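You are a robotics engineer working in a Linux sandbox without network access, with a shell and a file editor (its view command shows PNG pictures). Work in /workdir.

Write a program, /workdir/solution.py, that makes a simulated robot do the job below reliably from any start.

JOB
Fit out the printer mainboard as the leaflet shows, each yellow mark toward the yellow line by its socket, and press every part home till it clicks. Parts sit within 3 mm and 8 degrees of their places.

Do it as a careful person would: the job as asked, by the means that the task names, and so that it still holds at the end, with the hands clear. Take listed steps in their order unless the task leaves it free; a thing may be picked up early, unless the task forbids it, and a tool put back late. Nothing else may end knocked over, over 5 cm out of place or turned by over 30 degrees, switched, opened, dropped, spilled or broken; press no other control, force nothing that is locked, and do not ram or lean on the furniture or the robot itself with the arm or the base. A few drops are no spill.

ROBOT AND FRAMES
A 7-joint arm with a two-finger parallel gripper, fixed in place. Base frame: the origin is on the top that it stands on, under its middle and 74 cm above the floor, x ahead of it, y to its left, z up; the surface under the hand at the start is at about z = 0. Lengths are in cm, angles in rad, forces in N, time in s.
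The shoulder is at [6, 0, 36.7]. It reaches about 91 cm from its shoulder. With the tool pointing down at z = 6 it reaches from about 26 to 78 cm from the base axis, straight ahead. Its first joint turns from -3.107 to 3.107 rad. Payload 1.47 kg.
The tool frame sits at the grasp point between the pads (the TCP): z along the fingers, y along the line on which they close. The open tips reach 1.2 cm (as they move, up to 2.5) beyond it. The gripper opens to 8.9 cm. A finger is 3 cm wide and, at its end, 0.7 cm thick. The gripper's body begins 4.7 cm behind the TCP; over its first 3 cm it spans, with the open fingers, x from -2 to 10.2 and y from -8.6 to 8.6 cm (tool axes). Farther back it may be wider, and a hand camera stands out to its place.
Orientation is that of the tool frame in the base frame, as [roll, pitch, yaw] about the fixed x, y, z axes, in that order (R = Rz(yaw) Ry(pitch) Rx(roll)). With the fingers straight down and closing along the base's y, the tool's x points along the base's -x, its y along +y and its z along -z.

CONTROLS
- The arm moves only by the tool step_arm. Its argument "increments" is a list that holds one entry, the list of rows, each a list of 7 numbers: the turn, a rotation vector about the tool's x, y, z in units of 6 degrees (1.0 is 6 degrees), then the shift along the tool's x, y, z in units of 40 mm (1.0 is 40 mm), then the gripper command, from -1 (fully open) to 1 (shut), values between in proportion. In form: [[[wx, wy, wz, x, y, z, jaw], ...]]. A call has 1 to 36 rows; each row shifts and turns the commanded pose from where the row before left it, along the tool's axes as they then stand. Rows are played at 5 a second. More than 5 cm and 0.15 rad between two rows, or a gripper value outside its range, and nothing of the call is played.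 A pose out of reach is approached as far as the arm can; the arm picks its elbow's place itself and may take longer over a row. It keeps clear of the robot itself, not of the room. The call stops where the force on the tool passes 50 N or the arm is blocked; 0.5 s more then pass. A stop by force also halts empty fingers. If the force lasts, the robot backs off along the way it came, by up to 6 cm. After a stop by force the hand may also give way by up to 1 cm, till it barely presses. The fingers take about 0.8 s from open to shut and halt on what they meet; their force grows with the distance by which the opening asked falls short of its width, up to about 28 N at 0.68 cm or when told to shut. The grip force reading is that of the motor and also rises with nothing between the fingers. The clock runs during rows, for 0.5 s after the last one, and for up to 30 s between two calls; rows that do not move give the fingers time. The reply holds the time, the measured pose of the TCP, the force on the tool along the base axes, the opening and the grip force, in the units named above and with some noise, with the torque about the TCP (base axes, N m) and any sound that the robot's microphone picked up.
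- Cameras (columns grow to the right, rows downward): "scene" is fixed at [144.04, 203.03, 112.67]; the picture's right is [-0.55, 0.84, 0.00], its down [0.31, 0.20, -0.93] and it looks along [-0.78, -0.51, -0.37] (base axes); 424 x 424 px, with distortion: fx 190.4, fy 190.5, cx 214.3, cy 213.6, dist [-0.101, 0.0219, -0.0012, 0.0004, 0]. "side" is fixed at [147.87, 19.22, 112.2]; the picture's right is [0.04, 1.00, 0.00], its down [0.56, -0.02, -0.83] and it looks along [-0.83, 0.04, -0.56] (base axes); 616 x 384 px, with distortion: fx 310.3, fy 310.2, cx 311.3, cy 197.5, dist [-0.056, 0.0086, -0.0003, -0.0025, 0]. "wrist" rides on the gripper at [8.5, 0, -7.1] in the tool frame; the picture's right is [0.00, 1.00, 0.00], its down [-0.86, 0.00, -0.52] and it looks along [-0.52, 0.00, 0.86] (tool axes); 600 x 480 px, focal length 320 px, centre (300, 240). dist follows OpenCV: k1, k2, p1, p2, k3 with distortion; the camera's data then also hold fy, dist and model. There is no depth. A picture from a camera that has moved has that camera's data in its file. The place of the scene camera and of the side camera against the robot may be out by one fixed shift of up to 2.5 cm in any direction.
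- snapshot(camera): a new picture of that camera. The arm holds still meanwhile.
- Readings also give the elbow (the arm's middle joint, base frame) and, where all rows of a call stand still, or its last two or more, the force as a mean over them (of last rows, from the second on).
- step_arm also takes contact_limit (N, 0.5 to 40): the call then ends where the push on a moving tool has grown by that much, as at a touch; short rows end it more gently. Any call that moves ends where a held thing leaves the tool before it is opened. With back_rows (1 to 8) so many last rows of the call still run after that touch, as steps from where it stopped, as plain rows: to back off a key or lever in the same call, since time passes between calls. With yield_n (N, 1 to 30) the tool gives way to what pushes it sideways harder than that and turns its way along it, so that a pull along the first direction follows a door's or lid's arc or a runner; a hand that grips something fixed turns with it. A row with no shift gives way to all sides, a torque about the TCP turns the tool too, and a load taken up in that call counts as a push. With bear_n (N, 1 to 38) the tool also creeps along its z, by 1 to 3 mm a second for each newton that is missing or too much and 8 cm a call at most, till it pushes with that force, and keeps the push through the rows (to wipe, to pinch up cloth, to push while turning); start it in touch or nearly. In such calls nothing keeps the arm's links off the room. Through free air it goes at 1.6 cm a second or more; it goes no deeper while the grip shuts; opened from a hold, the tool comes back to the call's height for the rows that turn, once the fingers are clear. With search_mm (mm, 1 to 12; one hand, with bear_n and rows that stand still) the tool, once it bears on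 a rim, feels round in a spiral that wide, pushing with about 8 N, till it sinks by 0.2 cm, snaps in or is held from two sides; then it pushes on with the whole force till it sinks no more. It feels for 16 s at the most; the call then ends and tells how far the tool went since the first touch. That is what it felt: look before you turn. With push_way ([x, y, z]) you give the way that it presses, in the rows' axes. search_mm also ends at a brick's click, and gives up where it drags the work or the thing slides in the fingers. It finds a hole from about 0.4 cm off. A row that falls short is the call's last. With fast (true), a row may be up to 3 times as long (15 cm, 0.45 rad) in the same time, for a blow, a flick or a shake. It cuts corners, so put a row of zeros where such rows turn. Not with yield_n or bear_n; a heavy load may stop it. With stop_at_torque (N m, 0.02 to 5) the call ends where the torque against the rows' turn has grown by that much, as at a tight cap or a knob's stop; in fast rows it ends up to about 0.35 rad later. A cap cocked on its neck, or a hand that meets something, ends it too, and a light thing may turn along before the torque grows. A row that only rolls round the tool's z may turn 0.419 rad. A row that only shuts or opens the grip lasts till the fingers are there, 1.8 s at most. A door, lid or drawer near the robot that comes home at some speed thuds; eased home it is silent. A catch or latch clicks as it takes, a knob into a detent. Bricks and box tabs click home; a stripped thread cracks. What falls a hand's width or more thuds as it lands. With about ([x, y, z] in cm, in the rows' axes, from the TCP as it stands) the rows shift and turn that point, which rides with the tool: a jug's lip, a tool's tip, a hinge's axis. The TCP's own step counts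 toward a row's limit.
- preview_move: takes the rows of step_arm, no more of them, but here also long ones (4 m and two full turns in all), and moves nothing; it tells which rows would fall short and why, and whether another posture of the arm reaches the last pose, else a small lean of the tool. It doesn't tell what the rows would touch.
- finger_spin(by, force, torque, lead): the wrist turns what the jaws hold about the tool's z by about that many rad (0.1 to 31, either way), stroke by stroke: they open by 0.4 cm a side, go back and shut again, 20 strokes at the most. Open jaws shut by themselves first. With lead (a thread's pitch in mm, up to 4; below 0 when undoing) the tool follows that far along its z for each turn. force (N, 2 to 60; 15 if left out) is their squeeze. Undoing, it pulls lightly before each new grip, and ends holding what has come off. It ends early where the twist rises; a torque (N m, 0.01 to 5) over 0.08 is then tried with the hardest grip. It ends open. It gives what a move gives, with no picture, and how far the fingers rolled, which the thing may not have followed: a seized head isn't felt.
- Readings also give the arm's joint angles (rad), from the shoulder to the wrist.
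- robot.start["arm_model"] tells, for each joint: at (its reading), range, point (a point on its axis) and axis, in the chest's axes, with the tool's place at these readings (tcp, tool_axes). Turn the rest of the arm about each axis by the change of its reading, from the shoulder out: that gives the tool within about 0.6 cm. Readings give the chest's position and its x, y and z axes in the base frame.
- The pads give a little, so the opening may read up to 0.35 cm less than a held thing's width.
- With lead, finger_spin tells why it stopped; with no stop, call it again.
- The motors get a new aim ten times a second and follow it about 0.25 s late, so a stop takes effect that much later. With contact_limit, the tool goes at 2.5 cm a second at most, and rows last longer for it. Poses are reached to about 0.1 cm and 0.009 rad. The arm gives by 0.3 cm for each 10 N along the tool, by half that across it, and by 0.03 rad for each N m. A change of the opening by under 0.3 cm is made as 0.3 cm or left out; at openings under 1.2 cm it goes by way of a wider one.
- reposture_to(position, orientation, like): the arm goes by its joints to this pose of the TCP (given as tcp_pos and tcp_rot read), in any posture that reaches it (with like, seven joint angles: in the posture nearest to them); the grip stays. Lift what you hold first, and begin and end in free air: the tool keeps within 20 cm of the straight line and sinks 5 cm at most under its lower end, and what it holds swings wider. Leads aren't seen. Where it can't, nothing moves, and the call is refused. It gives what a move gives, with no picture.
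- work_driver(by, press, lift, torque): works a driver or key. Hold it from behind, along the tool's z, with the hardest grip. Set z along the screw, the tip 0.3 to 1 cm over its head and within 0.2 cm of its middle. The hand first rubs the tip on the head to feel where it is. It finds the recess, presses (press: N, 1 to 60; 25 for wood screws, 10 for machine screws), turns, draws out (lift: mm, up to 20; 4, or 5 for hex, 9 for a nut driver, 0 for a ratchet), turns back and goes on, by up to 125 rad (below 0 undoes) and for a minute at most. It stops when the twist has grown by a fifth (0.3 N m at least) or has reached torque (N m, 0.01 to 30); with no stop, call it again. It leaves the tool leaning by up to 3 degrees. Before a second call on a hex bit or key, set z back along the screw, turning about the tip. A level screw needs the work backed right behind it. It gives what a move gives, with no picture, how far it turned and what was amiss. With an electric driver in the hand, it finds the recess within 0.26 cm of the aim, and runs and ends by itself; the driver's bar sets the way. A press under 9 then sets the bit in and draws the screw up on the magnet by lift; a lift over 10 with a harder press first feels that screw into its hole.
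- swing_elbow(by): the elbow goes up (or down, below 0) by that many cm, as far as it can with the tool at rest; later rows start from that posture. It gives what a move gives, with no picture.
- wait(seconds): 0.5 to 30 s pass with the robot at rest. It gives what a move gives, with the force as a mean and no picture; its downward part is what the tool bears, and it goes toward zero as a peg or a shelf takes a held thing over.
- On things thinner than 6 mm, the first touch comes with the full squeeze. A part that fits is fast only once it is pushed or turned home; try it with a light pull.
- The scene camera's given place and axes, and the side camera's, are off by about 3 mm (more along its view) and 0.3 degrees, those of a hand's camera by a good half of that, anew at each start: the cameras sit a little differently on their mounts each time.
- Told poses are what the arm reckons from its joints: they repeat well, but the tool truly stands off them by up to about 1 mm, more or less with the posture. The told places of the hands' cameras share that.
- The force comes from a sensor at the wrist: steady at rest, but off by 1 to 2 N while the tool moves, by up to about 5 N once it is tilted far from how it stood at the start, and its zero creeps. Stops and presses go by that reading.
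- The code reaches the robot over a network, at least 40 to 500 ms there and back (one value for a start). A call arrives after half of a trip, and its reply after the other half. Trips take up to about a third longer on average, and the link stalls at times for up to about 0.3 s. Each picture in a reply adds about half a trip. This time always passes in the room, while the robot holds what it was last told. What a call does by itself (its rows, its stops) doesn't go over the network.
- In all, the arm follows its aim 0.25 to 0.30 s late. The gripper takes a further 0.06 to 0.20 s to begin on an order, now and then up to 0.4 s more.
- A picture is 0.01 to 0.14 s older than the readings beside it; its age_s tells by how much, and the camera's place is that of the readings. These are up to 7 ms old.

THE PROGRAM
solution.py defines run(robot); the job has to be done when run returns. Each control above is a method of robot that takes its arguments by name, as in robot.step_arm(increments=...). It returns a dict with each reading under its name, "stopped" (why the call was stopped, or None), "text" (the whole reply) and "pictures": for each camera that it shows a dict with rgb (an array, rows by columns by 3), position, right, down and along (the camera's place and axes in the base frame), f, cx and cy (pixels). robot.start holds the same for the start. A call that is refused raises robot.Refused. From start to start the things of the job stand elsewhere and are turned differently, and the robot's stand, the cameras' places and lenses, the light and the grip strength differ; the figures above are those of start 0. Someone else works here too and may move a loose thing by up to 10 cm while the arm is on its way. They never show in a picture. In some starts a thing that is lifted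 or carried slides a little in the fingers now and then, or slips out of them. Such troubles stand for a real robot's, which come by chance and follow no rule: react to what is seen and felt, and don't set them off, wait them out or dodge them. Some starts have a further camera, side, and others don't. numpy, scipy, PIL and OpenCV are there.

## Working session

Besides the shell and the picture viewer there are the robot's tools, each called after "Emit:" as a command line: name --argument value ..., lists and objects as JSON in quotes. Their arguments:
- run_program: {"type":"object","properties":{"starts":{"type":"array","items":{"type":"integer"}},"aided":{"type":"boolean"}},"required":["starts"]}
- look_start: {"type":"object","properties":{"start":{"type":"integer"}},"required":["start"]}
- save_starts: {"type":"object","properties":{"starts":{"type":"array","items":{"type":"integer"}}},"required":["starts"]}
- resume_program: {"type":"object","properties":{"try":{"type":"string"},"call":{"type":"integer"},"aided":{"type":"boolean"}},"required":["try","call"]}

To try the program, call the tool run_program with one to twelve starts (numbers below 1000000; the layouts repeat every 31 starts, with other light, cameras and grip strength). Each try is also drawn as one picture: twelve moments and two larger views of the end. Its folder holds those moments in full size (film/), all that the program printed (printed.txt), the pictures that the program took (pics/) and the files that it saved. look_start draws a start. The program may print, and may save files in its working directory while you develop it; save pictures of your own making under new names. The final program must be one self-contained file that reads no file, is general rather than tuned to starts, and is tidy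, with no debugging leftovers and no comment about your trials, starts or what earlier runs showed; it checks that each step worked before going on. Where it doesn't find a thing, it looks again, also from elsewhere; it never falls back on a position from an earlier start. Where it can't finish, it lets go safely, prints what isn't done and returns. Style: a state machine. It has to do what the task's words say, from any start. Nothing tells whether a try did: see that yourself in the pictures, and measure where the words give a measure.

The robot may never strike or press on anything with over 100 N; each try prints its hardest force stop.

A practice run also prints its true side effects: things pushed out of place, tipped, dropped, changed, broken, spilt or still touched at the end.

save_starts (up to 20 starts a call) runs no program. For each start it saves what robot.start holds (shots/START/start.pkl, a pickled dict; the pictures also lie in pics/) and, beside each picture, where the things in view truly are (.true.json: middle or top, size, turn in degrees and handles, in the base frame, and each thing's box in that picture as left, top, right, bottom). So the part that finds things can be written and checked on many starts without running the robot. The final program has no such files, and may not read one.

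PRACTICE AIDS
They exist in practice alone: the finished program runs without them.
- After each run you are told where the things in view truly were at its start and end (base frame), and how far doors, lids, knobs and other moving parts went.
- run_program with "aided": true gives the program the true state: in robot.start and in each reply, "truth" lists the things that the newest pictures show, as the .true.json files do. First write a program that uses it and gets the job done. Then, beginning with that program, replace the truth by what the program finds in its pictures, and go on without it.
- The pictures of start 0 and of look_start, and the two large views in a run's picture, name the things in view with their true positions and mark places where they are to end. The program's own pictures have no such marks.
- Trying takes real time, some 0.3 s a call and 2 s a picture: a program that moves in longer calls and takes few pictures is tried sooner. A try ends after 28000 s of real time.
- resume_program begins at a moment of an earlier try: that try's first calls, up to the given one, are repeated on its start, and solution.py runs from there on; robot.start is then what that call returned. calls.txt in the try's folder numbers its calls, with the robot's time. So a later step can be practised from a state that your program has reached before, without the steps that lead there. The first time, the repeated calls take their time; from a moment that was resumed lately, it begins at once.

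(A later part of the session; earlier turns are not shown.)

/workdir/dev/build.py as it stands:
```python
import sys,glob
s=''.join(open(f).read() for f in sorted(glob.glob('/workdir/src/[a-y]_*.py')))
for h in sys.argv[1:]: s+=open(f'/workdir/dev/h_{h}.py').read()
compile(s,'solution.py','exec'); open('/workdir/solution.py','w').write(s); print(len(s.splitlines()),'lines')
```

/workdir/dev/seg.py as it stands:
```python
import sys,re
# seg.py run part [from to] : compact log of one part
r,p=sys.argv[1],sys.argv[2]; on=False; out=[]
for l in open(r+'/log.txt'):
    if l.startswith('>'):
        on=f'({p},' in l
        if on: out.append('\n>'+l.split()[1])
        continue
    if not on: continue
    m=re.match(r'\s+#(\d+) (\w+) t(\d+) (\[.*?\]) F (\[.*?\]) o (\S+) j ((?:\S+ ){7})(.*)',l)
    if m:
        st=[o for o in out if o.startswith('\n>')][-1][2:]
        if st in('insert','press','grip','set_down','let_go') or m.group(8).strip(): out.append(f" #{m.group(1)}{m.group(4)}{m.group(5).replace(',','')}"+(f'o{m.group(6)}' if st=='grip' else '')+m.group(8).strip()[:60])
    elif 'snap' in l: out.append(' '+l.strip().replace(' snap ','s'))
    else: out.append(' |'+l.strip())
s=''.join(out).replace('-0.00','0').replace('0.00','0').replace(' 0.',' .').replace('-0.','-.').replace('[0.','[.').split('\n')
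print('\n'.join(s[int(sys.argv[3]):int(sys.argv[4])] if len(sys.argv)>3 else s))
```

View /tmp/m33333.png

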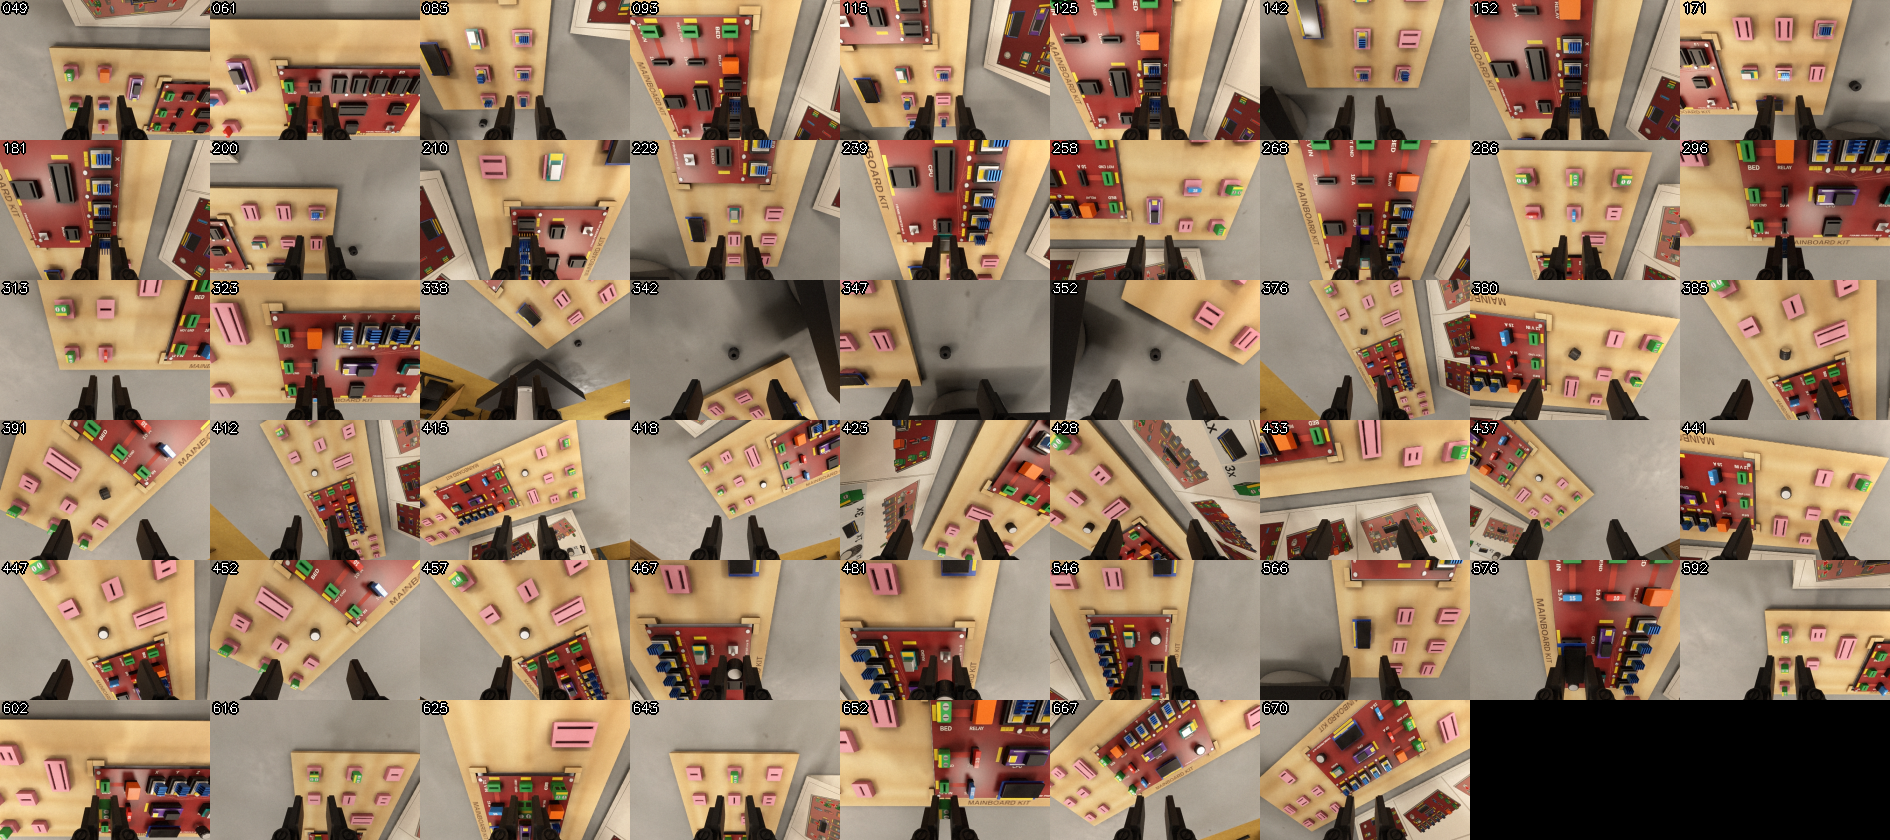

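View /tmp/m90125.png

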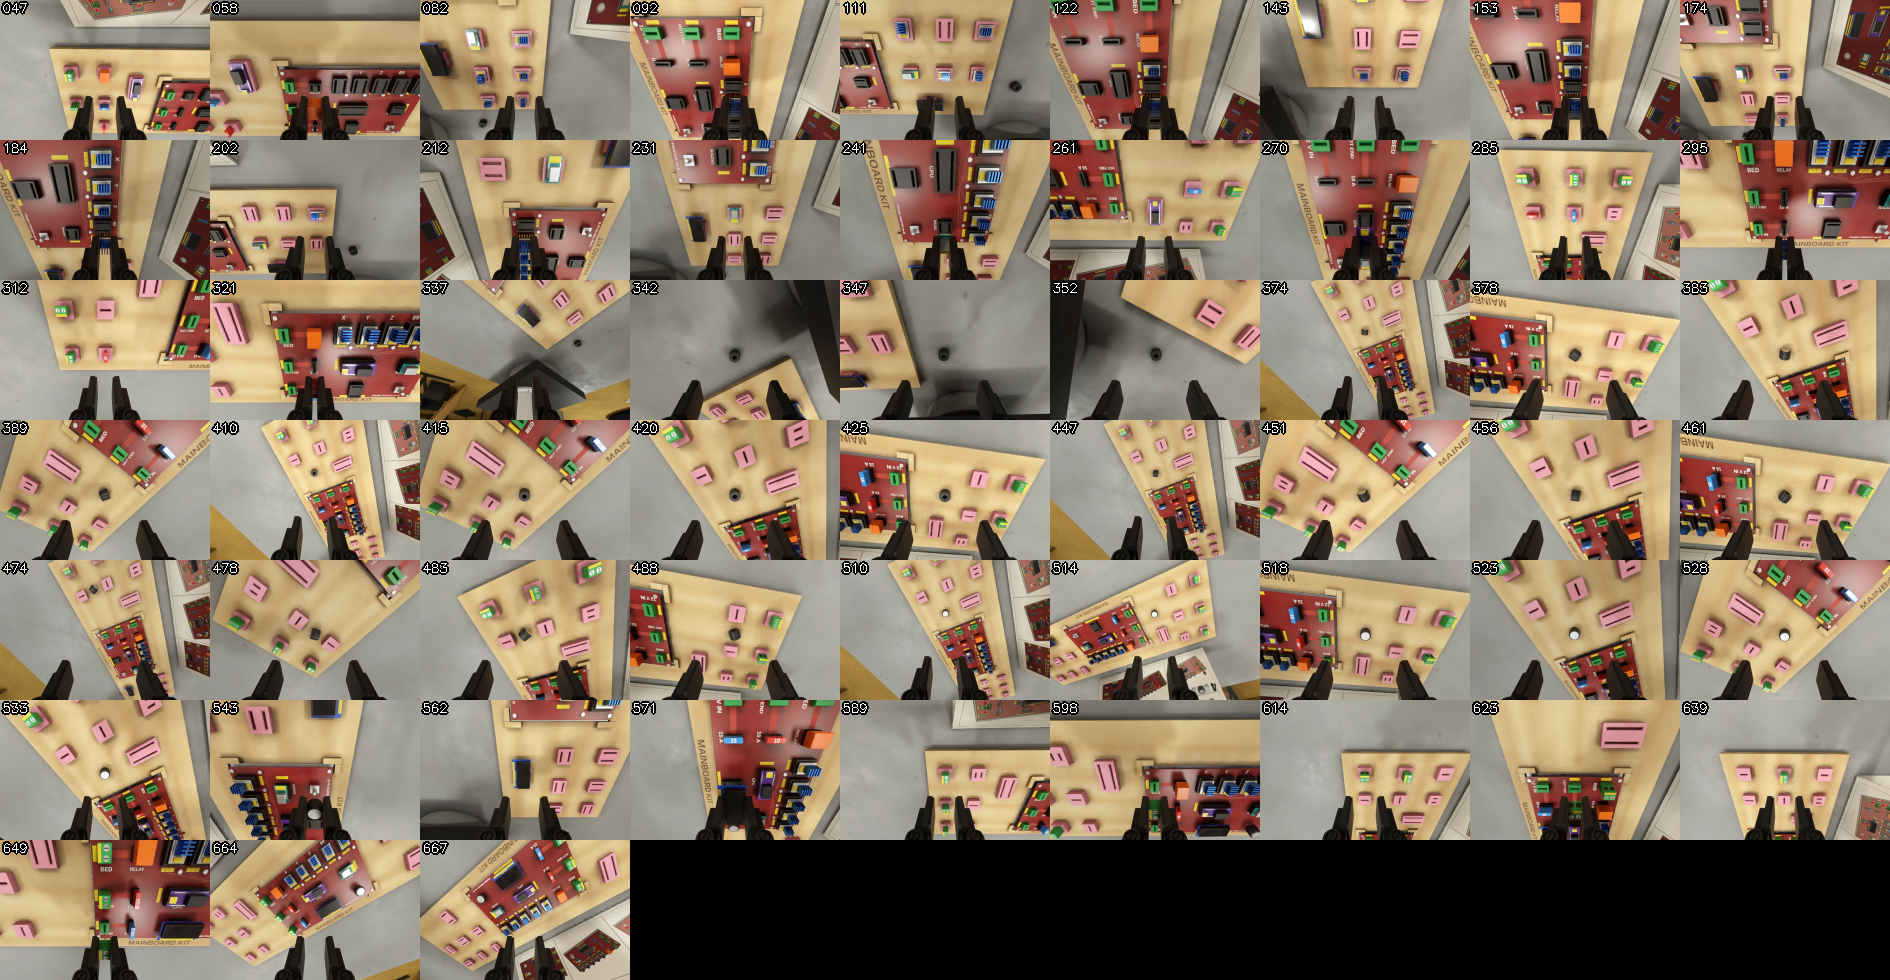

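```bash
cd /workdir && cp solution.py /tmp/solution_026_clean.py && sed -n '1,/^class Shape/p' src/b_model.py | head -60; sed -n '/^class Kind/,/^MAINBOARD/p' src/b_model.py | head -120
```

```text
# ---------------------------------------------------------------- what the things look like

# Hue and its play in degrees, then the ranges of saturation and of brightness.
PAINTS = {
    "table": (0, 180, 0.00, 0.12, 0.36, 0.85),
    "wood": (42, 11, 0.22, 0.50, 0.40, 1.30),
    "foam": (355, 13, 0.24, 0.52, 0.35, 1.00),
    "board": (3, 7, 0.18, 0.76, 0.25, 0.66),
    "black": (0, 180, 0.00, 0.25, 0.04, 0.36),
    "hole": (0, 180, 0.00, 1.00, 0.00, 0.09),
    "steel": (0, 180, 0.00, 0.16, 0.45, 1.30),
    "yellow": (53, 6, 0.50, 0.90, 0.50, 1.30),
    "green": (125, 25, 0.30, 0.90, 0.15, 0.90),
    "orange": (22, 7, 0.52, 0.95, 0.45, 1.30),
    "red": (4, 7, 0.55, 0.90, 0.74, 1.30),
    "blue": (208, 13, 0.22, 0.90, 0.36, 1.20),
    "fins": (216, 18, 0.22, 0.95, 0.10, 0.78),
    "navy": (225, 14, 0.22, 0.90, 0.20, 1.20),
    "purple": (274, 18, 0.22, 0.85, 0.15, 0.85),
    "teal": (172, 18, 0.20, 0.90, 0.20, 0.85),
    "mixed": (0, 180, 0.00, 1.00, 0.00, 1.30),      # fine pins and lettering, which tell nothing
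}
PAINT = {name: index for index, name in enumerate(PAINTS)}
TABLE_RGB, WOOD_RED, BOARD_RED = np.array([160, 160, 157]), 207, 152
TINTS = {PAINT["green"]: (80, 200, 110), PAINT["yellow"]: (235, 205, 60),
         PAINT["black"]: (55, 60, 50), PAINT["steel"]: (170, 170, 160)}


def box(paint, x, y, length, width, foot, top):
    return PAINT[paint], False, (x, y, (foot + top) / 2), (length / 2, width / 2, (top - foot) / 2)


def disc(paint, x, y, width, foot, top):
    return PAINT[paint], True, (x, y, (foot + top) / 2), (width / 2, width / 2, (top - foot) / 2)


class Shape:
class Kind:
    name: str
    shape: Shape
    paints: str             # the paints by which it is spotted
    sockets: list           # x and y on the kit
    foam: tuple             # length and width of the foam pad that it comes in
    crown: tuple            # where to press on it
    turns: int = 1          # in how many ways round it fits
    rights: tuple = (0, 22, 70)     # tilts, in degrees, from which it comes to stand on a flat top
    lies: tuple = (180,)            # tilts at which it can be laid down on the way to that
    seat: float = SEAT
    stroke: float = 0.6     # how far it sinks from the socket's mouth till it is home
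    two_faced: bool = False     # whether only its paints tell which way round it is


# In the leaflet's order.
KINDS = [
    Kind("relay", Shape([box("orange", 0, 0, 1.53, 1.87, 0, 1.53)] + [
        box("steel", a * 0.5, b * 0.26, 0.08, 0.3, -0.55, 0) for a, b in product(SIDES, SIDES)]),
        "orange", [(-5.8, 4.4)], (2.38, 2.38), (0, 0, 1.53),
        turns=2, rights=(0,), lies=(90,), stroke=0.55),
    Kind("stepper driver", module("steel", 1.51, 2.02, (0.63, 0, 0.07, 1.84), [
        box("yellow", 0, -0.71, 0.83, 0.46, 0.37, 0.54), box("fins", 0, 0.28, 0.93, 1.25, 0.37, 0.64)] + [
        box("fins", 0, 0.28 + 0.285 * k, 0.93, 0.11, 0.64, 1.54) for k in range(-2, 3)]),
        "fins", [(-2.4 + 2.8 * k, 4.6) for k in range(5)], (2.38, 2.88), (0, 0.1, 1.54),
        rights=(0, 15), lies=(100,)),
    Kind("radio module", module("teal", 2.79, 1.64, (0, 0.63, 1.4, 0.07), [
        box("steel", -0.4, 0, 1.44, 1.01, 0.37, 0.95), box("yellow", 1.06, 0, 0.62, 1.31, 0.37, 0.39)]),
        "teal", [(7.4, 0)], (2.49, 2.39), (-0.1, 0, 0.95)),
    Kind("processor module", module("purple", 4.56, 1.78, (0, 0.76, 3.65, 0.07), [
        box("black", 0.49, 0, 1.97, 1.14, 0.37, 1.16), box("steel", -1.96, 0, 0.73, 0.72, 0.37, 0.84),
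        box("yellow", -1.96, 0, 0.57, 0.72, 0.84, 0.86)] + [
        box("steel", 0, side * 0.76, 3.8, 0.12, 0.37, 0.39) for side in SIDES]),
        "purple", [(0.2, 0)], (4.78, 2.61), (0.1, 0, 1.16)),
    Kind("blue fuse", fuse("blue"), "blue", [(-5.8, -4.4)], (2.38, 2.38), (0, 0, 1.3),
         turns=2, rights=(), lies=(90,), stroke=0.55),
    Kind("red fuse", fuse("red"), "red", [(-5.8, 0)], (2.38, 2.38), (0, 0, 1.3),
         turns=2, rights=(), lies=(90,), stroke=0.55),
    Kind("menu wheel", Shape([
        disc("black", 0, 0, 1.8, 0, 1.48), disc("steel", 0, 0, 1.41, 1.48, 1.52),
        disc("hole", 0, 0, 0.7, -0.01, 0)]),
        "black", [(7.8, -4.4)], None, (0, 0, 1.52),
        turns=24, rights=(0, 22.5), lies=(90, 105), seat=3.2, stroke=1.0),
    Kind("screen module", module("navy", 5.37, 2.95, (0, 1.02, 1.4, 0.07), [
        box("black", 0, 0.34, 4.94, 2.23, 0.37, 0.9), box("yellow", 0, -1.28, 4.64, 0.33, 0.37, 0.39)]),
        "black navy", [(0.8, -4.6)], (2.48, 3.15), (0, 0, 0.9)),
    Kind("terminal plug", Shape([
        box("green", 0, 0, 1.18, 1.46, 0, 1.67), box("yellow", -0.44, 0, 0.3, 1.38, 1.67, 1.69)] + [
        block for y in (0.38, -0.38) for block in (
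            disc("steel", 0.14, y, 0.53, 1.67, 1.69), box("black", -0.59, y, 0.02, 0.52, 0.35, 1.0),
            box("steel", 0, 0.85 * y, 0.08, 0.4, -0.55, 0))]),
        "green", [(-9.4, 4.4), (-9.4, 0), (-9.4, -4.4)], (2.38, 2.38), (0, 0, 1.69),
        rights=(), lies=(90,), stroke=0.55, two_faced=True),
]


def mainboard_shape():
    blocks = [box("table", 0, 0, 22, 14, WOOD_TOP, 1.65),
              box("board", 0, 0, 21.56, 13.55, BOARD_TOP - 0.16, BOARD_TOP),
              box("steel", 7.8, -4.4, 1.25, 1.25, BOARD_TOP, 3.17), disc("steel", 7.8, -4.4, 0.6, 3.17, 4.15)]
    housings = {  # paint, length and width; the yellow line's offset, length and width
        "relay": ("black", 1.74, 1.41, None),
        "stepper driver": ("black", 2.02, 2.52, (0, -1.7, 1.42, 0.42)),
        "radio module": ("black", 2.14, 2.02, (1.91, 0, 0.42, 1.63)),
        "processor module": ("black", 4.43, 2.26, (-2.8, 0, 0.42, 1.82)),
        "blue fuse": ("black", 0.74, 2.05, None),
        "red fuse": ("black", 0.74, 2.05, None),
        "screen module": ("black", 2.14, 2.77, (0, -1.86, 4.43, 0.42)),
        "terminal plug": ("green", 1.21, 1.71, (-1.06, 0, 0.42, 1.42))}
    for kind in KINDS:
        for x, y in kind.sockets if kind.name in housings else ():
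            paint, length, width, line = housings[kind.name]
            blocks.append(box(paint, x, y, length, width, BOARD_TOP, SEAT))
            if line:
                blocks.append(box("yellow", x + line[0], y + line[1], *line[2:], BOARD_TOP, 2.51))
            if kind.name == "stepper driver":
                blocks.append(disc("steel", x + 1.355, 2.7, 0.43, BOARD_TOP, 2.77))
    screws = [disc("steel", a * 10.33, b * 6.33, 0.45, BOARD_TOP, 2.67) for a, b in product(SIDES, SIDES)]
    return Shape(blocks + screws, grain=0.4)


# The mainboard lies with some play between corner blocks on the tray, whose foot is lost in its shadow.
MAINBOARD = mainboard_shape()
```

```bash
cd /workdir && python3 dev/build.py log
```

```text
1787 lines
```

Emit:
run_program --starts '[12906,33333,90125,48271,31010,62011,93008,555555]'

```text
start 12906: the program ran to its end; ended at 936 s after 582 calls; force stops 0; side effects: none; picture: runs/027_start12906/film.png
truly, at the start (base frame, cm): stepper driver middle [60.0, -22.5, 2.9], turned 0.0 degrees; stepper driver middle [65.8, -22.5, 2.9], turned 0.0 degrees; stepper driver middle [71.6, -22.5, 2.9], turned 90.0 degrees; stepper driver middle [65.8, -29.5, 2.9], turned -90.0 degrees; stepper driver middle [71.6, -29.5, 2.9], turned 0.0 degrees; plug-in relay middle [22.2, -22.5, 3.0], turned 0.0 degrees; purple processor module middle [28.0, -25.6, 2.7], turned 90.0 degrees; teal radio module middle [60.0, -29.5, 2.6], turned 0.0 degrees; green terminal plug middle [16.4, -22.5, 3.0], turned 0.0 degrees; green terminal plug middle [16.4, -29.5, 3.0], turned 90.0 degrees; green terminal plug middle [16.4, -36.5, 3.0], turned 0.0 degrees; screen module middle [63.0, -36.5, 2.6], turned 0.0 degrees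; menu wheel middle [60.7, -41.8, 0.8], turned -119.0 degrees; mainboard leaflet middle [46.2, -5.8, 13.3], turned 0.0 degrees; printer mainboard middle [44.0, -31.0, 2.8], turned 0.0 degrees; mainboard kit board middle [44.0, -29.5, 1.3], turned 0.0 degrees
truly, at the end (base frame, cm): stepper driver middle [45.6, -24.8, 3.9], turned 3.0 degrees; stepper driver middle [42.8, -24.9, 3.9], turned 3.0 degrees; stepper driver middle [48.4, -24.7, 3.9], turned 3.0 degrees; stepper driver middle [54.0, -24.4, 3.9], turned 3.0 degrees; stepper driver middle [51.2, -24.5, 3.9], turned 3.0 degrees; plug-in relay middle [39.4, -25.3, 3.9], turned 3.0 degrees; red fuse middle [39.6, -29.7, 3.7], turned 3.0 degrees; blue fuse middle [39.8, -34.1, 3.7], turned 3.0 degrees; purple processor module middle [45.5, -29.4, 3.7], turned 3.0 degrees; teal radio module middle [52.8, -29.1, 3.6], turned 3.0 degrees; green terminal plug middle [35.8, -25.5, 3.9], turned 3.0 degrees; green terminal plug middle [36.2, -34.3, 3.9], turned 2.0 degrees; green terminal plug middle [36.0, -29.9, 3.9], turned 3.0 degrees; screen module middle [46.4, -34.0, 3.6], turned 3.0 degrees; menu wheel middle [53.4, -33.5, 4.0], turned -72.0 degrees; printer mainboard middle [45.4, -29.4, 2.8], turned 3.0 degrees
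All parts are pressed home.

start 33333: the program ran to its end; ended at 850 s after 522 calls; force stops 0; side effects: none; picture: runs/027_start33333/film.png
truly, at the start (base frame, cm): stepper driver middle [25.0, -32.5, 2.9], turned -180.0 degrees; stepper driver middle [19.2, -32.5, 2.9], turned -180.0 degrees; stepper driver middle [13.4, -32.5, 2.9], turned -90.0 degrees; stepper driver middle [19.2, -25.5, 2.9], turned 90.0 degrees; stepper driver middle [13.4, -25.5, 2.9], turned -180.0 degrees; plug-in relay middle [62.8, -32.5, 3.0], turned -180.0 degrees; red fuse middle [62.8, -18.5, 2.8], turned -180.0 degrees; blue fuse middle [62.8, -25.5, 2.8], turned -90.0 degrees; purple processor module middle [57.0, -29.4, 2.7], turned -90.0 degrees; teal radio module middle [25.0, -25.5, 2.6], turned -180.0 degrees; green terminal plug middle [68.6, -32.5, 3.0], turned -180.0 degrees; green terminal plug middle [68.6, -25.5, 3.0], turned -90.0 degrees; green terminal plug middle [68.6, -18.4, 3.0], turned -180.0 degrees; screen module middle [22.0, -18.5, 2.6], turned -180.0 degrees; printer mainboard middle [41.0, -24.0, 2.8], turned -180.0 degrees; mainboard kit board middle [41.0, -25.5, 1.3], turned -180.0 degrees
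truly, at the end (base frame, cm): stepper driver middle [40.6, -28.6, 3.9], turned 180.0 degrees; stepper driver middle [43.4, -28.6, 3.9], turned 180.0 degrees; stepper driver middle [32.2, -28.6, 3.9], turned 180.0 degrees; stepper driver middle [37.8, -28.6, 3.9], turned 180.0 degrees; stepper driver middle [35.0, -28.6, 3.9], turned -180.0 degrees; plug-in relay middle [46.8, -28.4, 3.9], turned 180.0 degrees; red fuse middle [46.8, -24.1, 3.7], turned -180.0 degrees; blue fuse middle [46.8, -19.6, 3.7], turned 180.0 degrees; purple processor module middle [40.8, -24.0, 3.7], turned 180.0 degrees; teal radio module middle [33.6, -24.0, 3.6], turned 180.0 degrees; green terminal plug middle [50.4, -24.1, 3.9], turned 180.0 degrees; green terminal plug middle [50.4, -19.6, 3.9], turned 180.0 degrees; green terminal plug middle [50.4, -28.4, 3.9], turned -180.0 degrees; screen module middle [40.2, -19.4, 3.6], turned 180.0 degrees; menu wheel middle [33.2, -19.6, 4.0], turned -136.0 degrees; printer mainboard middle [41.0, -24.0, 2.8], turned 180.0 degrees
All parts are pressed home.

start 90125: the program ran to its end; ended at 834 s after 543 calls; force stops 0; side effects: none; picture: runs/027_start90125/film.png
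truly, at the start (base frame, cm): plug-in relay middle [62.8, -32.5, 3.0], turned -180.0 degrees; red fuse middle [62.8, -18.5, 2.8], turned -180.0 degrees; blue fuse middle [62.8, -25.5, 2.8], turned -90.0 degrees; purple processor module middle [57.0, -29.4, 2.7], turned -90.0 degrees; green terminal plug middle [68.6, -32.5, 3.0], turned -180.0 degrees; green terminal plug middle [68.6, -25.5, 3.0], turned -90.0 degrees; green terminal plug middle [68.6, -18.4, 3.0], turned -180.0 degrees; screen module middle [22.0, -18.5, 2.6], turned -180.0 degrees; printer mainboard middle [41.0, -24.0, 2.8], turned -180.0 degrees; mainboard kit board middle [41.0, -25.5, 1.3], turned -180.0 degrees; mainboard leaflet middle [46.6, -49.5, 13.3], turned -179.0 degrees
truly, at the end (base frame, cm): stepper driver middle [35.0, -28.6, 3.9], turned 179.0 degrees; stepper driver middle [40.6, -28.6, 3.9], turned 180.0 degrees; stepper driver middle [32.2, -28.6, 3.9], turned 180.0 degrees; stepper driver middle [37.8, -28.6, 3.9], turned 180.0 degrees; stepper driver middle [43.4, -28.6, 3.9], turned 180.0 degrees; plug-in relay middle [46.8, -28.5, 3.9], turned 180.0 degrees; red fuse middle [46.8, -24.0, 3.7], turned 180.0 degrees; blue fuse middle [46.8, -19.6, 3.7], turned 180.0 degrees; purple processor module middle [40.8, -24.0, 3.7], turned 180.0 degrees; teal radio module middle [33.6, -24.0, 3.6], turned 180.0 degrees; green terminal plug middle [50.4, -24.1, 3.9], turned 180.0 degrees; green terminal plug middle [50.4, -19.7, 3.9], turned 180.0 degrees; green terminal plug middle [50.4, -28.4, 3.9], turned 180.0 degrees; screen module middle [40.2, -19.4, 3.6], turned 180.0 degrees; menu wheel middle [33.2, -19.6, 4.0], turned 163.0 degrees; printer mainboard middle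 [41.0, -24.0, 2.8], turned 180.0 degrees
truly, parts that move: brown mailer left inner wall turns from 90 (shut) to 0 (open) degrees: 0 at the start, 0 to 0 on the way, 0 at the end
All parts are pressed home.

start 48271: the program ran to its end; ended at 849 s after 477 calls; force stops 0; side effects: none; picture: runs/027_start48271/film.png
truly, at the start (base frame, cm): stepper driver middle [25.0, -37.5, 2.9], turned -180.0 degrees; stepper driver middle [19.2, -37.5, 2.9], turned -180.0 degrees; stepper driver middle [13.4, -37.5, 2.9], turned -90.0 degrees; stepper driver middle [19.2, -30.5, 2.9], turned 90.0 degrees; stepper driver middle [13.4, -30.5, 2.9], turned -180.0 degrees; plug-in relay middle [62.8, -37.5, 3.0], turned -180.0 degrees; red fuse middle [62.8, -23.5, 2.8], turned -180.0 degrees; blue fuse middle [62.8, -30.5, 2.8], turned -90.0 degrees; purple processor module middle [57.0, -34.4, 2.7], turned -90.0 degrees; teal radio module middle [25.0, -30.5, 2.6], turned -180.0 degrees; green terminal plug middle [68.6, -37.5, 3.0], turned -180.0 degrees; green terminal plug middle [68.6, -30.5, 3.0], turned -90.0 degrees; green terminal plug middle [68.6, -23.4, 3.0], turned -180.0 degrees; screen module middle [22.0, -23.5, 2.6], turned -180.0 degrees; menu wheel middle [20.6, -16.3, 0.8], turned -176.0 degrees; mainboard leaflet middle [31.5, -55.1, 13.3], turned 179.0 degrees
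truly, at the end (base frame, cm): stepper driver middle [43.4, -33.6, 3.9], turned 179.0 degrees; stepper driver middle [40.6, -33.6, 3.9], turned 180.0 degrees; stepper driver middle [37.8, -33.6, 3.9], turned 180.0 degrees; stepper driver middle [32.2, -33.5, 3.9], turned 180.0 degrees; stepper driver middle [35.0, -33.6, 3.9], turned 180.0 degrees; plug-in relay middle [46.8, -33.4, 3.9], turned 180.0 degrees; red fuse middle [46.9, -29.0, 3.7], turned 180.0 degrees; blue fuse middle [46.9, -24.6, 3.7], turned -180.0 degrees; purple processor module middle [40.9, -29.0, 3.7], turned 180.0 degrees; teal radio module middle [33.7, -28.9, 3.6], turned 180.0 degrees; green terminal plug middle [50.5, -29.0, 3.9], turned 180.0 degrees; green terminal plug middle [50.5, -24.6, 3.9], turned 180.0 degrees; green terminal plug middle [50.4, -33.4, 3.9], turned 180.0 degrees; screen module middle [40.3, -24.4, 3.6], turned 180.0 degrees; menu wheel middle [33.3, -24.5, 4.0], turned 103.0 degrees; printer mainboard middle [41.1, -29.0, 2.8], turned 180.0 degrees
truly, parts that move: brown mailer right inner wall turns from 90 (shut) to 0 (open) degrees: 0 at the start, 0 to 0 on the way, 0 at the end; brown mailer right outer wall turns from 90 (shut) to 0 (open) degrees: -0 at the start, -0 to -0 on the way, -0 at the end; brown mailer back wall turns from 90 (shut) to 0 (open) degrees: -0 at the start, -0 to -0 on the way, -0 at the end; brown mailer front wall turns from 90 (shut) to 0 (open) degrees: 0 at the start, 0 to 0 on the way, 0 at the end; brown mailer left outer wall turns from 90 (shut) to 0 (open) degrees: -0 at the start, -0 to -0 on the way, -0 at the end; brown mailer left front ear turns from 90 (shut) to 0 (open) degrees: -0 at the start, -0 to -0 on the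 way, -0 at the end; brown mailer left inner wall turns from 90 (shut) to 0 (open) degrees: 0 at the start, 0 to 0 on the way, 0 at the end
All parts are pressed home.

start 31010: the program ran to its end; ended at 686 s after 480 calls; force stops 0; side effects: none; picture: runs/027_start31010/film.png
truly, at the start (base frame, cm): stepper driver middle [60.0, -22.5, 2.9], turned 0.0 degrees; stepper driver middle [65.8, -22.5, 2.9], turned 0.0 degrees; stepper driver middle [71.6, -22.5, 2.9], turned 90.0 degrees; stepper driver middle [65.8, -29.5, 2.9], turned -90.0 degrees; plug-in relay middle [22.2, -22.5, 3.0], turned 0.0 degrees; purple processor module middle [28.0, -25.6, 2.7], turned 90.0 degrees; teal radio module middle [60.0, -29.5, 2.6], turned 0.0 degrees; screen module middle [63.0, -36.5, 2.6], turned 0.0 degrees; menu wheel middle [60.7, -41.8, 0.8], turned -119.0 degrees; mainboard leaflet middle [46.2, -5.8, 13.3], turned 0.0 degrees; printer mainboard middle [44.0, -31.0, 2.8], turned 0.0 degrees; mainboard kit board middle [44.0, -29.5, 1.3], turned 0.0 degrees
truly, at the end (base frame, cm): stepper driver middle [44.4, -26.5, 3.9], turned 0.0 degrees; stepper driver middle [41.6, -26.5, 3.9], turned 0.0 degrees; stepper driver middle [47.2, -26.5, 3.9], turned 0.0 degrees; stepper driver middle [50.0, -26.5, 3.9], turned 0.0 degrees; stepper driver middle [52.8, -26.5, 3.9], turned 0.0 degrees; plug-in relay middle [38.2, -26.7, 3.9], turned 0.0 degrees; red fuse middle [38.2, -31.1, 3.7], turned 0.0 degrees; blue fuse middle [38.2, -35.5, 3.7], turned 0.0 degrees; purple processor module middle [44.1, -31.1, 3.7], turned 0.0 degrees; teal radio module middle [51.4, -31.1, 3.6], turned 0.0 degrees; green terminal plug middle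 [34.6, -26.7, 3.9], turned 0.0 degrees; green terminal plug middle [34.6, -31.0, 3.9], turned 0.0 degrees; green terminal plug middle [34.6, -35.5, 3.9], turned 0.0 degrees; screen module middle [44.8, -35.7, 3.6], turned 0.0 degrees; menu wheel middle [51.8, -35.5, 4.0], turned -30.0 degrees; printer mainboard middle [44.0, -31.1, 2.8], turned 0.0 degrees
The relay has slipped out of the fingers.
All parts are pressed home.

start 62011: the program ran to its end; ended at 789 s after 451 calls; force stops 0; side effects: none; picture: runs/027_start62011/film.png
truly, at the start (base frame, cm): stepper driver middle [60.0, -22.5, 2.9], turned 0.0 degrees; stepper driver middle [65.8, -22.5, 2.9], turned 0.0 degrees; stepper driver middle [71.6, -22.5, 2.9], turned 90.0 degrees; stepper driver middle [65.8, -29.5, 2.9], turned -90.0 degrees; stepper driver middle [71.6, -29.5, 2.9], turned 0.0 degrees; plug-in relay middle [22.2, -22.5, 3.0], turned 0.0 degrees; purple processor module middle [28.0, -25.6, 2.7], turned 90.0 degrees; teal radio module middle [60.0, -29.5, 2.6], turned 0.0 degrees; screen module middle [63.0, -36.5, 2.6], turned 0.0 degrees; mainboard leaflet middle [47.0, -5.9, 13.3], turned -3.0 degrees; printer mainboard middle [44.0, -31.0, 2.8], turned 0.0 degrees; mainboard kit board middle [44.0, -29.5, 1.3], turned 0.0 degrees
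truly, at the end (base frame, cm): stepper driver middle [41.6, -26.5, 3.9], turned 0.0 degrees; stepper driver middle [44.4, -26.5, 3.9], turned 0.0 degrees; stepper driver middle [47.2, -26.5, 3.9], turned 0.0 degrees; stepper driver middle [50.0, -26.5, 3.9], turned 0.0 degrees; stepper driver middle [52.8, -26.5, 3.9], turned 0.0 degrees; plug-in relay middle [38.2, -26.7, 3.9], turned 0.0 degrees; red fuse middle [38.2, -31.1, 3.7], turned 0.0 degrees; blue fuse middle [38.2, -35.5, 3.7], turned 0.0 degrees; purple processor module middle [44.1, -31.1, 3.7], turned 0.0 degrees; teal radio module middle [51.4, -31.1, 3.6], turned 0.0 degrees; green terminal plug middle [34.6, -26.7, 3.9], turned 0.0 degrees; green terminal plug middle [34.6, -31.1, 4.0], turned 0.0 degrees; green terminal plug middle [34.6, -35.5, 3.9], turned 0.0 degrees; screen module middle [44.8, -35.7, 3.6], turned 0.0 degrees; menu wheel middle [51.8, -35.5, 4.0], turned -15.0 degrees; printer mainboard middle [44.0, -31.1, 2.8], turned 0.0 degrees
truly, parts that move: brown mailer front wall turns from 90 (shut) to 0 (open) degrees: 0 at the start, 0 to 0 on the way, 0 at the end
All parts are pressed home.

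start 93008: the program ran to its end; ended at 896 s after 578 calls; force stops 0; side effects: none; picture: runs/027_start93008/film.png
truly, at the start (base frame, cm): stepper driver middle [25.0, -32.5, 2.9], turned -180.0 degrees; stepper driver middle [19.2, -32.5, 2.9], turned -180.0 degrees; stepper driver middle [13.4, -32.5, 2.9], turned -90.0 degrees; stepper driver middle [19.2, -25.5, 2.9], turned 90.0 degrees; stepper driver middle [13.4, -25.5, 2.9], turned -180.0 degrees; plug-in relay middle [62.8, -32.5, 3.0], turned -180.0 degrees; red fuse middle [62.8, -18.5, 2.8], turned -180.0 degrees; blue fuse middle [62.8, -25.5, 2.8], turned -90.0 degrees; purple processor module middle [57.0, -29.4, 2.7], turned -90.0 degrees; teal radio module middle [25.0, -25.5, 2.6], turned -180.0 degrees; green terminal plug middle [68.6, -32.5, 3.0], turned -180.0 degrees; green terminal plug middle [68.6, -25.5, 3.0], turned -90.0 degrees; green terminal plug middle [68.6, -18.4, 3.0], turned -180.0 degrees; screen module middle [22.0, -18.5, 2.6], turned -180.0 degrees; printer mainboard middle [41.0, -24.0, 2.8], turned -180.0 degrees; mainboard kit board middle [41.0, -25.5, 1.3], turned -180.0 degrees
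truly, at the end (base frame, cm): stepper driver middle [35.0, -28.6, 3.9], turned 180.0 degrees; stepper driver middle [40.6, -28.6, 3.9], turned -180.0 degrees; stepper driver middle [32.2, -28.6, 3.9], turned -180.0 degrees; stepper driver middle [37.8, -28.6, 3.9], turned 180.0 degrees; stepper driver middle [43.4, -28.6, 3.9], turned 180.0 degrees; plug-in relay middle [46.8, -28.5, 3.9], turned -180.0 degrees; red fuse middle [46.8, -24.0, 3.7], turned -180.0 degrees; blue fuse middle [46.8, -19.7, 3.7], turned 180.0 degrees; purple processor module middle [40.9, -24.0, 3.7], turned 180.0 degrees; teal radio module middle [33.6, -24.0, 3.6], turned 180.0 degrees; green terminal plug middle [50.4, -24.1, 3.9], turned 180.0 degrees; green terminal plug middle [50.4, -19.7, 3.9], turned 180.0 degrees; green terminal plug middle [50.4, -28.5, 3.9], turned -180.0 degrees; screen module middle [40.2, -19.4, 3.6], turned 180.0 degrees; menu wheel middle [33.2, -19.6, 4.0], turned -153.0 degrees; printer mainboard middle [41.0, -24.0, 2.8], turned 180.0 degrees
truly, parts that move: brown mailer right front ear turns from 90 (shut) to 0 (open) degrees: -0 at the start, -0 to -0 on the way, -0 at the end; brown mailer front wall turns from 90 (shut) to 0 (open) degrees: 0 at the start, 0 to 0 on the way, 0 at the end; brown mailer left front ear turns from 90 (shut) to 0 (open) degrees: -0 at the start, -0 to -0 on the way, -0 at the end; brown mailer left inner wall turns from 90 (shut) to 0 (open) degrees: 0 at the start, 0 to 0 on the way, 0 at the end
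All parts are pressed home.

start 555555: the program ran to its end; ended at 671 s after 482 calls; force stops 0; side effects: none; picture: runs/027_start555555/film.png
truly, at the start (base frame, cm): plug-in relay middle [62.8, -37.5, 3.0], turned -180.0 degrees; red fuse middle [62.8, -23.5, 2.8], turned -180.0 degrees; blue fuse middle [62.8, -30.5, 2.8], turned -90.0 degrees; purple processor module middle [57.0, -34.4, 2.7], turned -90.0 degrees; green terminal plug middle [68.6, -37.5, 3.0], turned -180.0 degrees; green terminal plug middle [68.6, -30.5, 3.0], turned -90.0 degrees; green terminal plug middle [68.6, -23.4, 3.0], turned -180.0 degrees; screen module middle [22.0, -23.5, 2.6], turned -180.0 degrees; printer mainboard middle [41.0, -29.0, 2.8], turned -180.0 degrees; mainboard kit board middle [41.0, -30.5, 1.3], turned -180.0 degrees
truly, at the end (base frame, cm): stepper driver middle [40.6, -33.6, 3.9], turned 180.0 degrees; stepper driver middle [43.4, -33.6, 3.9], turned 180.0 degrees; stepper driver middle [37.8, -33.6, 3.9], turned 179.0 degrees; stepper driver middle [32.2, -33.6, 3.9], turned -180.0 degrees; stepper driver middle [35.0, -33.6, 3.9], turned 180.0 degrees; plug-in relay middle [46.8, -33.4, 3.9], turned 180.0 degrees; red fuse middle [46.8, -29.0, 3.7], turned -180.0 degrees; blue fuse middle [46.8, -24.6, 3.7], turned 180.0 degrees; purple processor module middle [40.9, -29.0, 3.7], turned 180.0 degrees; teal radio module middle [33.6, -29.0, 3.6], turned 180.0 degrees; green terminal plug middle [50.4, -29.0, 3.9], turned 180.0 degrees; green terminal plug middle [50.4, -24.7, 3.9], turned 180.0 degrees; green terminal plug middle [50.4, -33.5, 3.9], turned -180.0 degrees; screen module middle [40.2, -24.4,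 3.6], turned 180.0 degrees; menu wheel middle [33.2, -24.6, 4.0], turned 48.0 degrees; printer mainboard middle [41.0, -29.0, 2.8], turned 180.0 degrees
truly, parts that move: brown mailer left inner wall turns from 90 (shut) to 0 (open) degrees: 0 at the start, 0 to 0 on the way, 0 at the end
All parts are pressed home.
```

```bash
cd /workdir && python3 dev/build.py && python3 dev/sum.py runs/027_* | cut -c1-420; grep -h "mount" runs/027_start12906/log.txt; for p in 1 3; do python3 dev/seg.py runs/027_start12906 $p | cut -c1-620 | head -22; done
```

```text
1714 lines
12906 t936 F26 All parts are pressed  1: L * |2: L * |3: L L KitMoved seek_kit * |4: L KitMoved seek_kit * |5: L * |10: L * |11: h-.19 *
31010 t686 F28 The relay has slipped  0: Slipped L * |10: L *
33333 t850 F24 All parts are pressed  pre:  missing ['menu wheel'] |10: L>flat L>flat L h-.73 *
48271 t849 F27 All parts are pressed  4: h-.34 * |10: L -.47 press *
555555 t671 F21 All parts are pressed  2: h0.16 * |10: L Blocked('no clear way' after_block L Blocked('no clear way' after_block L *
62011 t789 F26 All parts are pressed  5: h-.12 * |10: L *
90125 t834 F26 All parts are pressed  pre:  missing ['menu wheel'] |10: L>flatx3 L *
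93008 t896 F24 All parts are pressed  pre:  missing ['menu wheel'] |10: L>flat L>flat L *
  mount [ 8.5375 -0.1404 -7.1246 -0.4274 -0.4263  1.5291] gains [0.95 0.94 0.97]

>approach |plan socket [-2.45 4.60 3.36] close [ 0 -1  0] tip [0 .28 .62] lean -0 -0 w 1.25 [1.00 1.00] fall 0 cost .78 #65s14 |kit d [-.08 -.24 -.10] b [-.13 -.25 .04 -.17] |sight e0.36 c0.41 g0.7 d [.01 -.09 0 0 0 0] at [21.78 7.96 2.44 0 0 0]
>locate #68s15 |kit d [-.10 -.11 .07] b [-.10 -.10 -.01 .11] |loose n1 e0.72 c0.65 g2.0 [21.76 8.72 2.74] z [0 0 1.00] x [1.00 .01 0] |loose n1 e0.85 c0.74 g1.1 [16.55 8.37 4.20] z [.30 -.09 .95] x [.95 .06 -.30] |loose n1 e0.97 c0.83 g1.8 [27.70 8.39 4.04] z [0 0 1.00] x [0 1.00 0] |loose n1 e0.85 c0.81 g1.1 [22.13 1.61 4.22] z [-.12 .09 .99] x [.01 -1.00 .09] |loose n1 e1.00 c0.86 g1.3 [27.69 1.59 4.17] z [.06 .14 .99] x [1.00 .01 -.06] #72s16 |kit d [.12 .07 .07] b [.20 .07 -.02 .02] #76s17 |kit d [-.06 0 -.20] b [-.17 -.03 .02 .01] #80s18 |kit d [-.04 .03 .09] b [0 0 0 0] |loose n3 e0.75 c0.77 g6.9 [21.91 8.5
>judge
>approach |plan socket [-2.49 4.52 3.39] close [ 0 -1  0] tip [0 .28 .62] lean 0 0 w 1.25 [1.00 1.00] fall 0 cost .78 #84s19 |kit d [.05 .02 -.06] b [-.13 -.01 -.01 .09] |sight e0.62 c0.84 g2.6 d [-.09 -.01 0 0 0 .01] at [21.82 8.54 2.50 0 0 -.01]
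>grip #85[21.81 8.85 8.20][-.4 .5 .0]o2.28 #86[21.80 8.82 5.88][.0 .4 -.1]o2.28 #87[21.83 8.83 5.69][-.3 .6 -.1]o2.28 #88[21.83 8.84 5.68][-.3 .6 .4]o1.25
>lift
>carry
>align #93s20 |kit d [-.08 .12 -.09] b [.33 .27 -.01 .04] |sight e0.94 c0.71 g1.1 d [0 0 -.03 0 0 0] at [-2.55 4.37 6.55 0 0 .01] |held -.08 e0.9
>insert #94[-2.25 4.87 7.91][.1 .3 .3] #95[-2.21 4.88 7.40][-.1 .7 .3] #96[-2.26 4.92 7.05][-1.0 .6 .7] #97[-2.25 4.92 6.85][-.3 .6 .2] #98[-2.26 4.91 6.76][-1.6 1.3 2.8] #99[-2.27 4.90 6.75][-1.7 2.0 6.8] #100[-2.27 4.91 6.75][-2.2 1.3 10.4] #101[-2.28 4.92 6.74][-2.5 1.9 14.2] #102[-2.28 4.92 6.73][-2.7 2.7 18.0] #103[-2.28 4.95 6.72][-3.3 1.6 21.4] #104[-2.29 4.96 6.71][-2.2 1.5 24.1] #105[-2.31 4.98 6.61][-2.6 1.9 25.2]{'heard': 'snap'} |push .05 click True F [-2.60 1.90 25.20] off [-.04 -.07 -.05]
>let_go #106[-2.31 4.97 6.61][-.5 .4 .8] #107[-2.31 4.97 6.60][-.3 .4 .2] #108[-2.39 5.06 12.99][-.3 .9 -.3]
>check
>next_part

>approach |plan socket [3.21 4.62 3.39] close [ 0 -1  0] tip [0 .28 .62] lean -0 -0 w 1.25 [1.00 1.00] fall 0 cost .85 #154s28 |kit d [-.04 -.19 -.16] b [-.11 -.28 .01 -.27] |sight e0.18 c0.26 g0.8 d [-.01 -.03 0 0 0 0] at [27.60 8.03 2.43 0 0 1.56]
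>locate #157s29 |kit d [-.14 -.04 .15] b [-.14 .02 -.01 .02] |loose n1 e0.93 c0.82 g2.5 [27.64 8.50 2.91] z [0 0 1.00] x [.05 1.00 0] |loose n1 e1.00 c0.70 g0.9 [28.05 1.76 4.40] z [0 0 1.00] x [1.00 .05 0] |loose n1 e0.90 c0.81 g1.4 [22.72 1.60 4.39] z [.81 .13 .57] x [-.06 .99 -.15] #160s30 |kit d [.15 .02 .06] b [.02 -.03 -.01 -.19] #163s31 |kit d [-.06 0 -.03] b [-.02 .03 .01 .10] #166s32 |kit d [.04 .02 -.06] b [0 0 0 0] |loose n3 e0.85 c0.75 g6.6 [27.64 8.56 2.94] z [0 0 1.00] x [.02 1.00 0]
>judge
>approach |plan socket [3.04 4.54 3.38] close [ 0 -1  0] tip [0 .28 .62] lean 0 -0 w 1.25 [1.00 1.00] fall 0 cost .85 #170s33 |kit d [.05 -.06 .04] b [.10 -.02 -.01 0] |sight e0.75 c0.64 g1.9 d [.01 .02 0 0 0 0] at [27.63 8.57 2.47 0 0 1.56]
>grip #171[27.34 8.61 8.12][-.7 1.4 .4]o2.24 #172[27.33 8.62 5.95][-.3 .9 .5]o2.24 #173[27.42 8.59 5.70][-.4 1.1 .5]o2.24 #174[27.37 8.60 5.71][-.9 .8 .9]o1.25
>lift
>locate #182s34 |kit d [.06 .50 .73] b [.15 .45 0 .78] |loose n1 e0.89 c0.80 g2.4 [27.68 8.57 2.68] z [0 0 1.00] x [0 1.00 0] |loose n1 e0.86 c0.79 g1.3 [27.97 1.64 3.91] z [0 0 1.00] x [1.00 .08 0] |loose n1 e1.00 c0.83 g1.3 [22.36 1.63 3.99] z [0 0 1.00] x [.04 -1.00 0] |loose n1 e0.14 c0.38 g0.4 [20.32 -4.16 3.83] z [-.31 .63 -.71] x [-.42 -.76 -.50] #186s35 |kit d [.21 -.05 .14] b [.02 -.06 0 -.12] #190s36 |kit d [-.05 .06 -.12] b [-.03 .09 .01 -.01] #194s37 |kit d [-.01 .05 .03] b [0 0 0 0] |loose n3 e0.82 c0.75 g6.5 [27.68 8.51 2.90] z [0 0 1.00] x [.02 1.00 0]
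>judge
>approach |plan socket [3.03 4.50 3.39] close [0 1 0] tip [0 .28 .62] lean 0 -0 w 1.25 [1.00 1.00] fall 0 cost .93 #198s38 |kit d [.04 -.02 -.03] b [0 0 0 0] |sight e0.91 c0.76 g2.2 d [.05 .04 0 0 0 0] at [27.64 8.56 2.43 0 0 1.55]
>grip #199[27.39 8.51 8.10][-.8 1.0 .5]o2.2 #200[27.33 8.53 5.88][-.7 1.2 .5]o2.2 #201[27.32 8.52 5.53][-.6 .9 .2]o2.2 #202[27.34 8.52 5.57][.0 1.0 .9]o1.25
>lift
>carry
>align #207s39 |!! KitMoved()
>seek_kit #211s40
>carry
>align #215s41 |kit d [.07 .21 .21] b [.57 .29 -.02 .38] |sight e0.94 c0.83 g1.1 d [0 0 .03 0 0 0] at [2.94 4.30 6.68 0 0 -.01] |held .03 e0.9
>insert #216[3.42 4.92 7.82][-.6 .9 .0] #217[3.39 4.92 7.29][-.5 1.1 .1] #218[3.39 4.83 7.02][-.7 1.2 -.2] #219[3.43 4.84 6.78][-.5 1.5 -.3] #220[3.45 4.83 6.66][-1.0 1.5 1.7] #221[3.47 4.84 6.66][-1.6 2.2 6.1] #222[3.47 4.85 6.65][-1.3 1.7 8.5] #223[3.49 4.85 6.65][-1.1 1.4 10.5] #224[3.50 4.85 6.64][-2.7 2.5 14.8] #225[3.48 4.86 6.64][-1.6 2.3 17.5] #226[3.49 4.85 6.63][-3.1 3.4 21.7] #227[3.47 4.86 6.63][-2.1 3.2 24.4] #228[3.43 4.89 6.53][-3.2 2.2 26.3]{'heard': 'snap'} |push .02 click True F [-3.20 2.20 26.30] off [0 0 -.02]
>let_go #229[3.43 4.88 6.53][.1 .7 .4] #230[3.42 4.88 6.52][-.6 .8 -.1] #231[3.46 4.88 12.99][-.8 1.1 -.2]
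>check
>next_part
```

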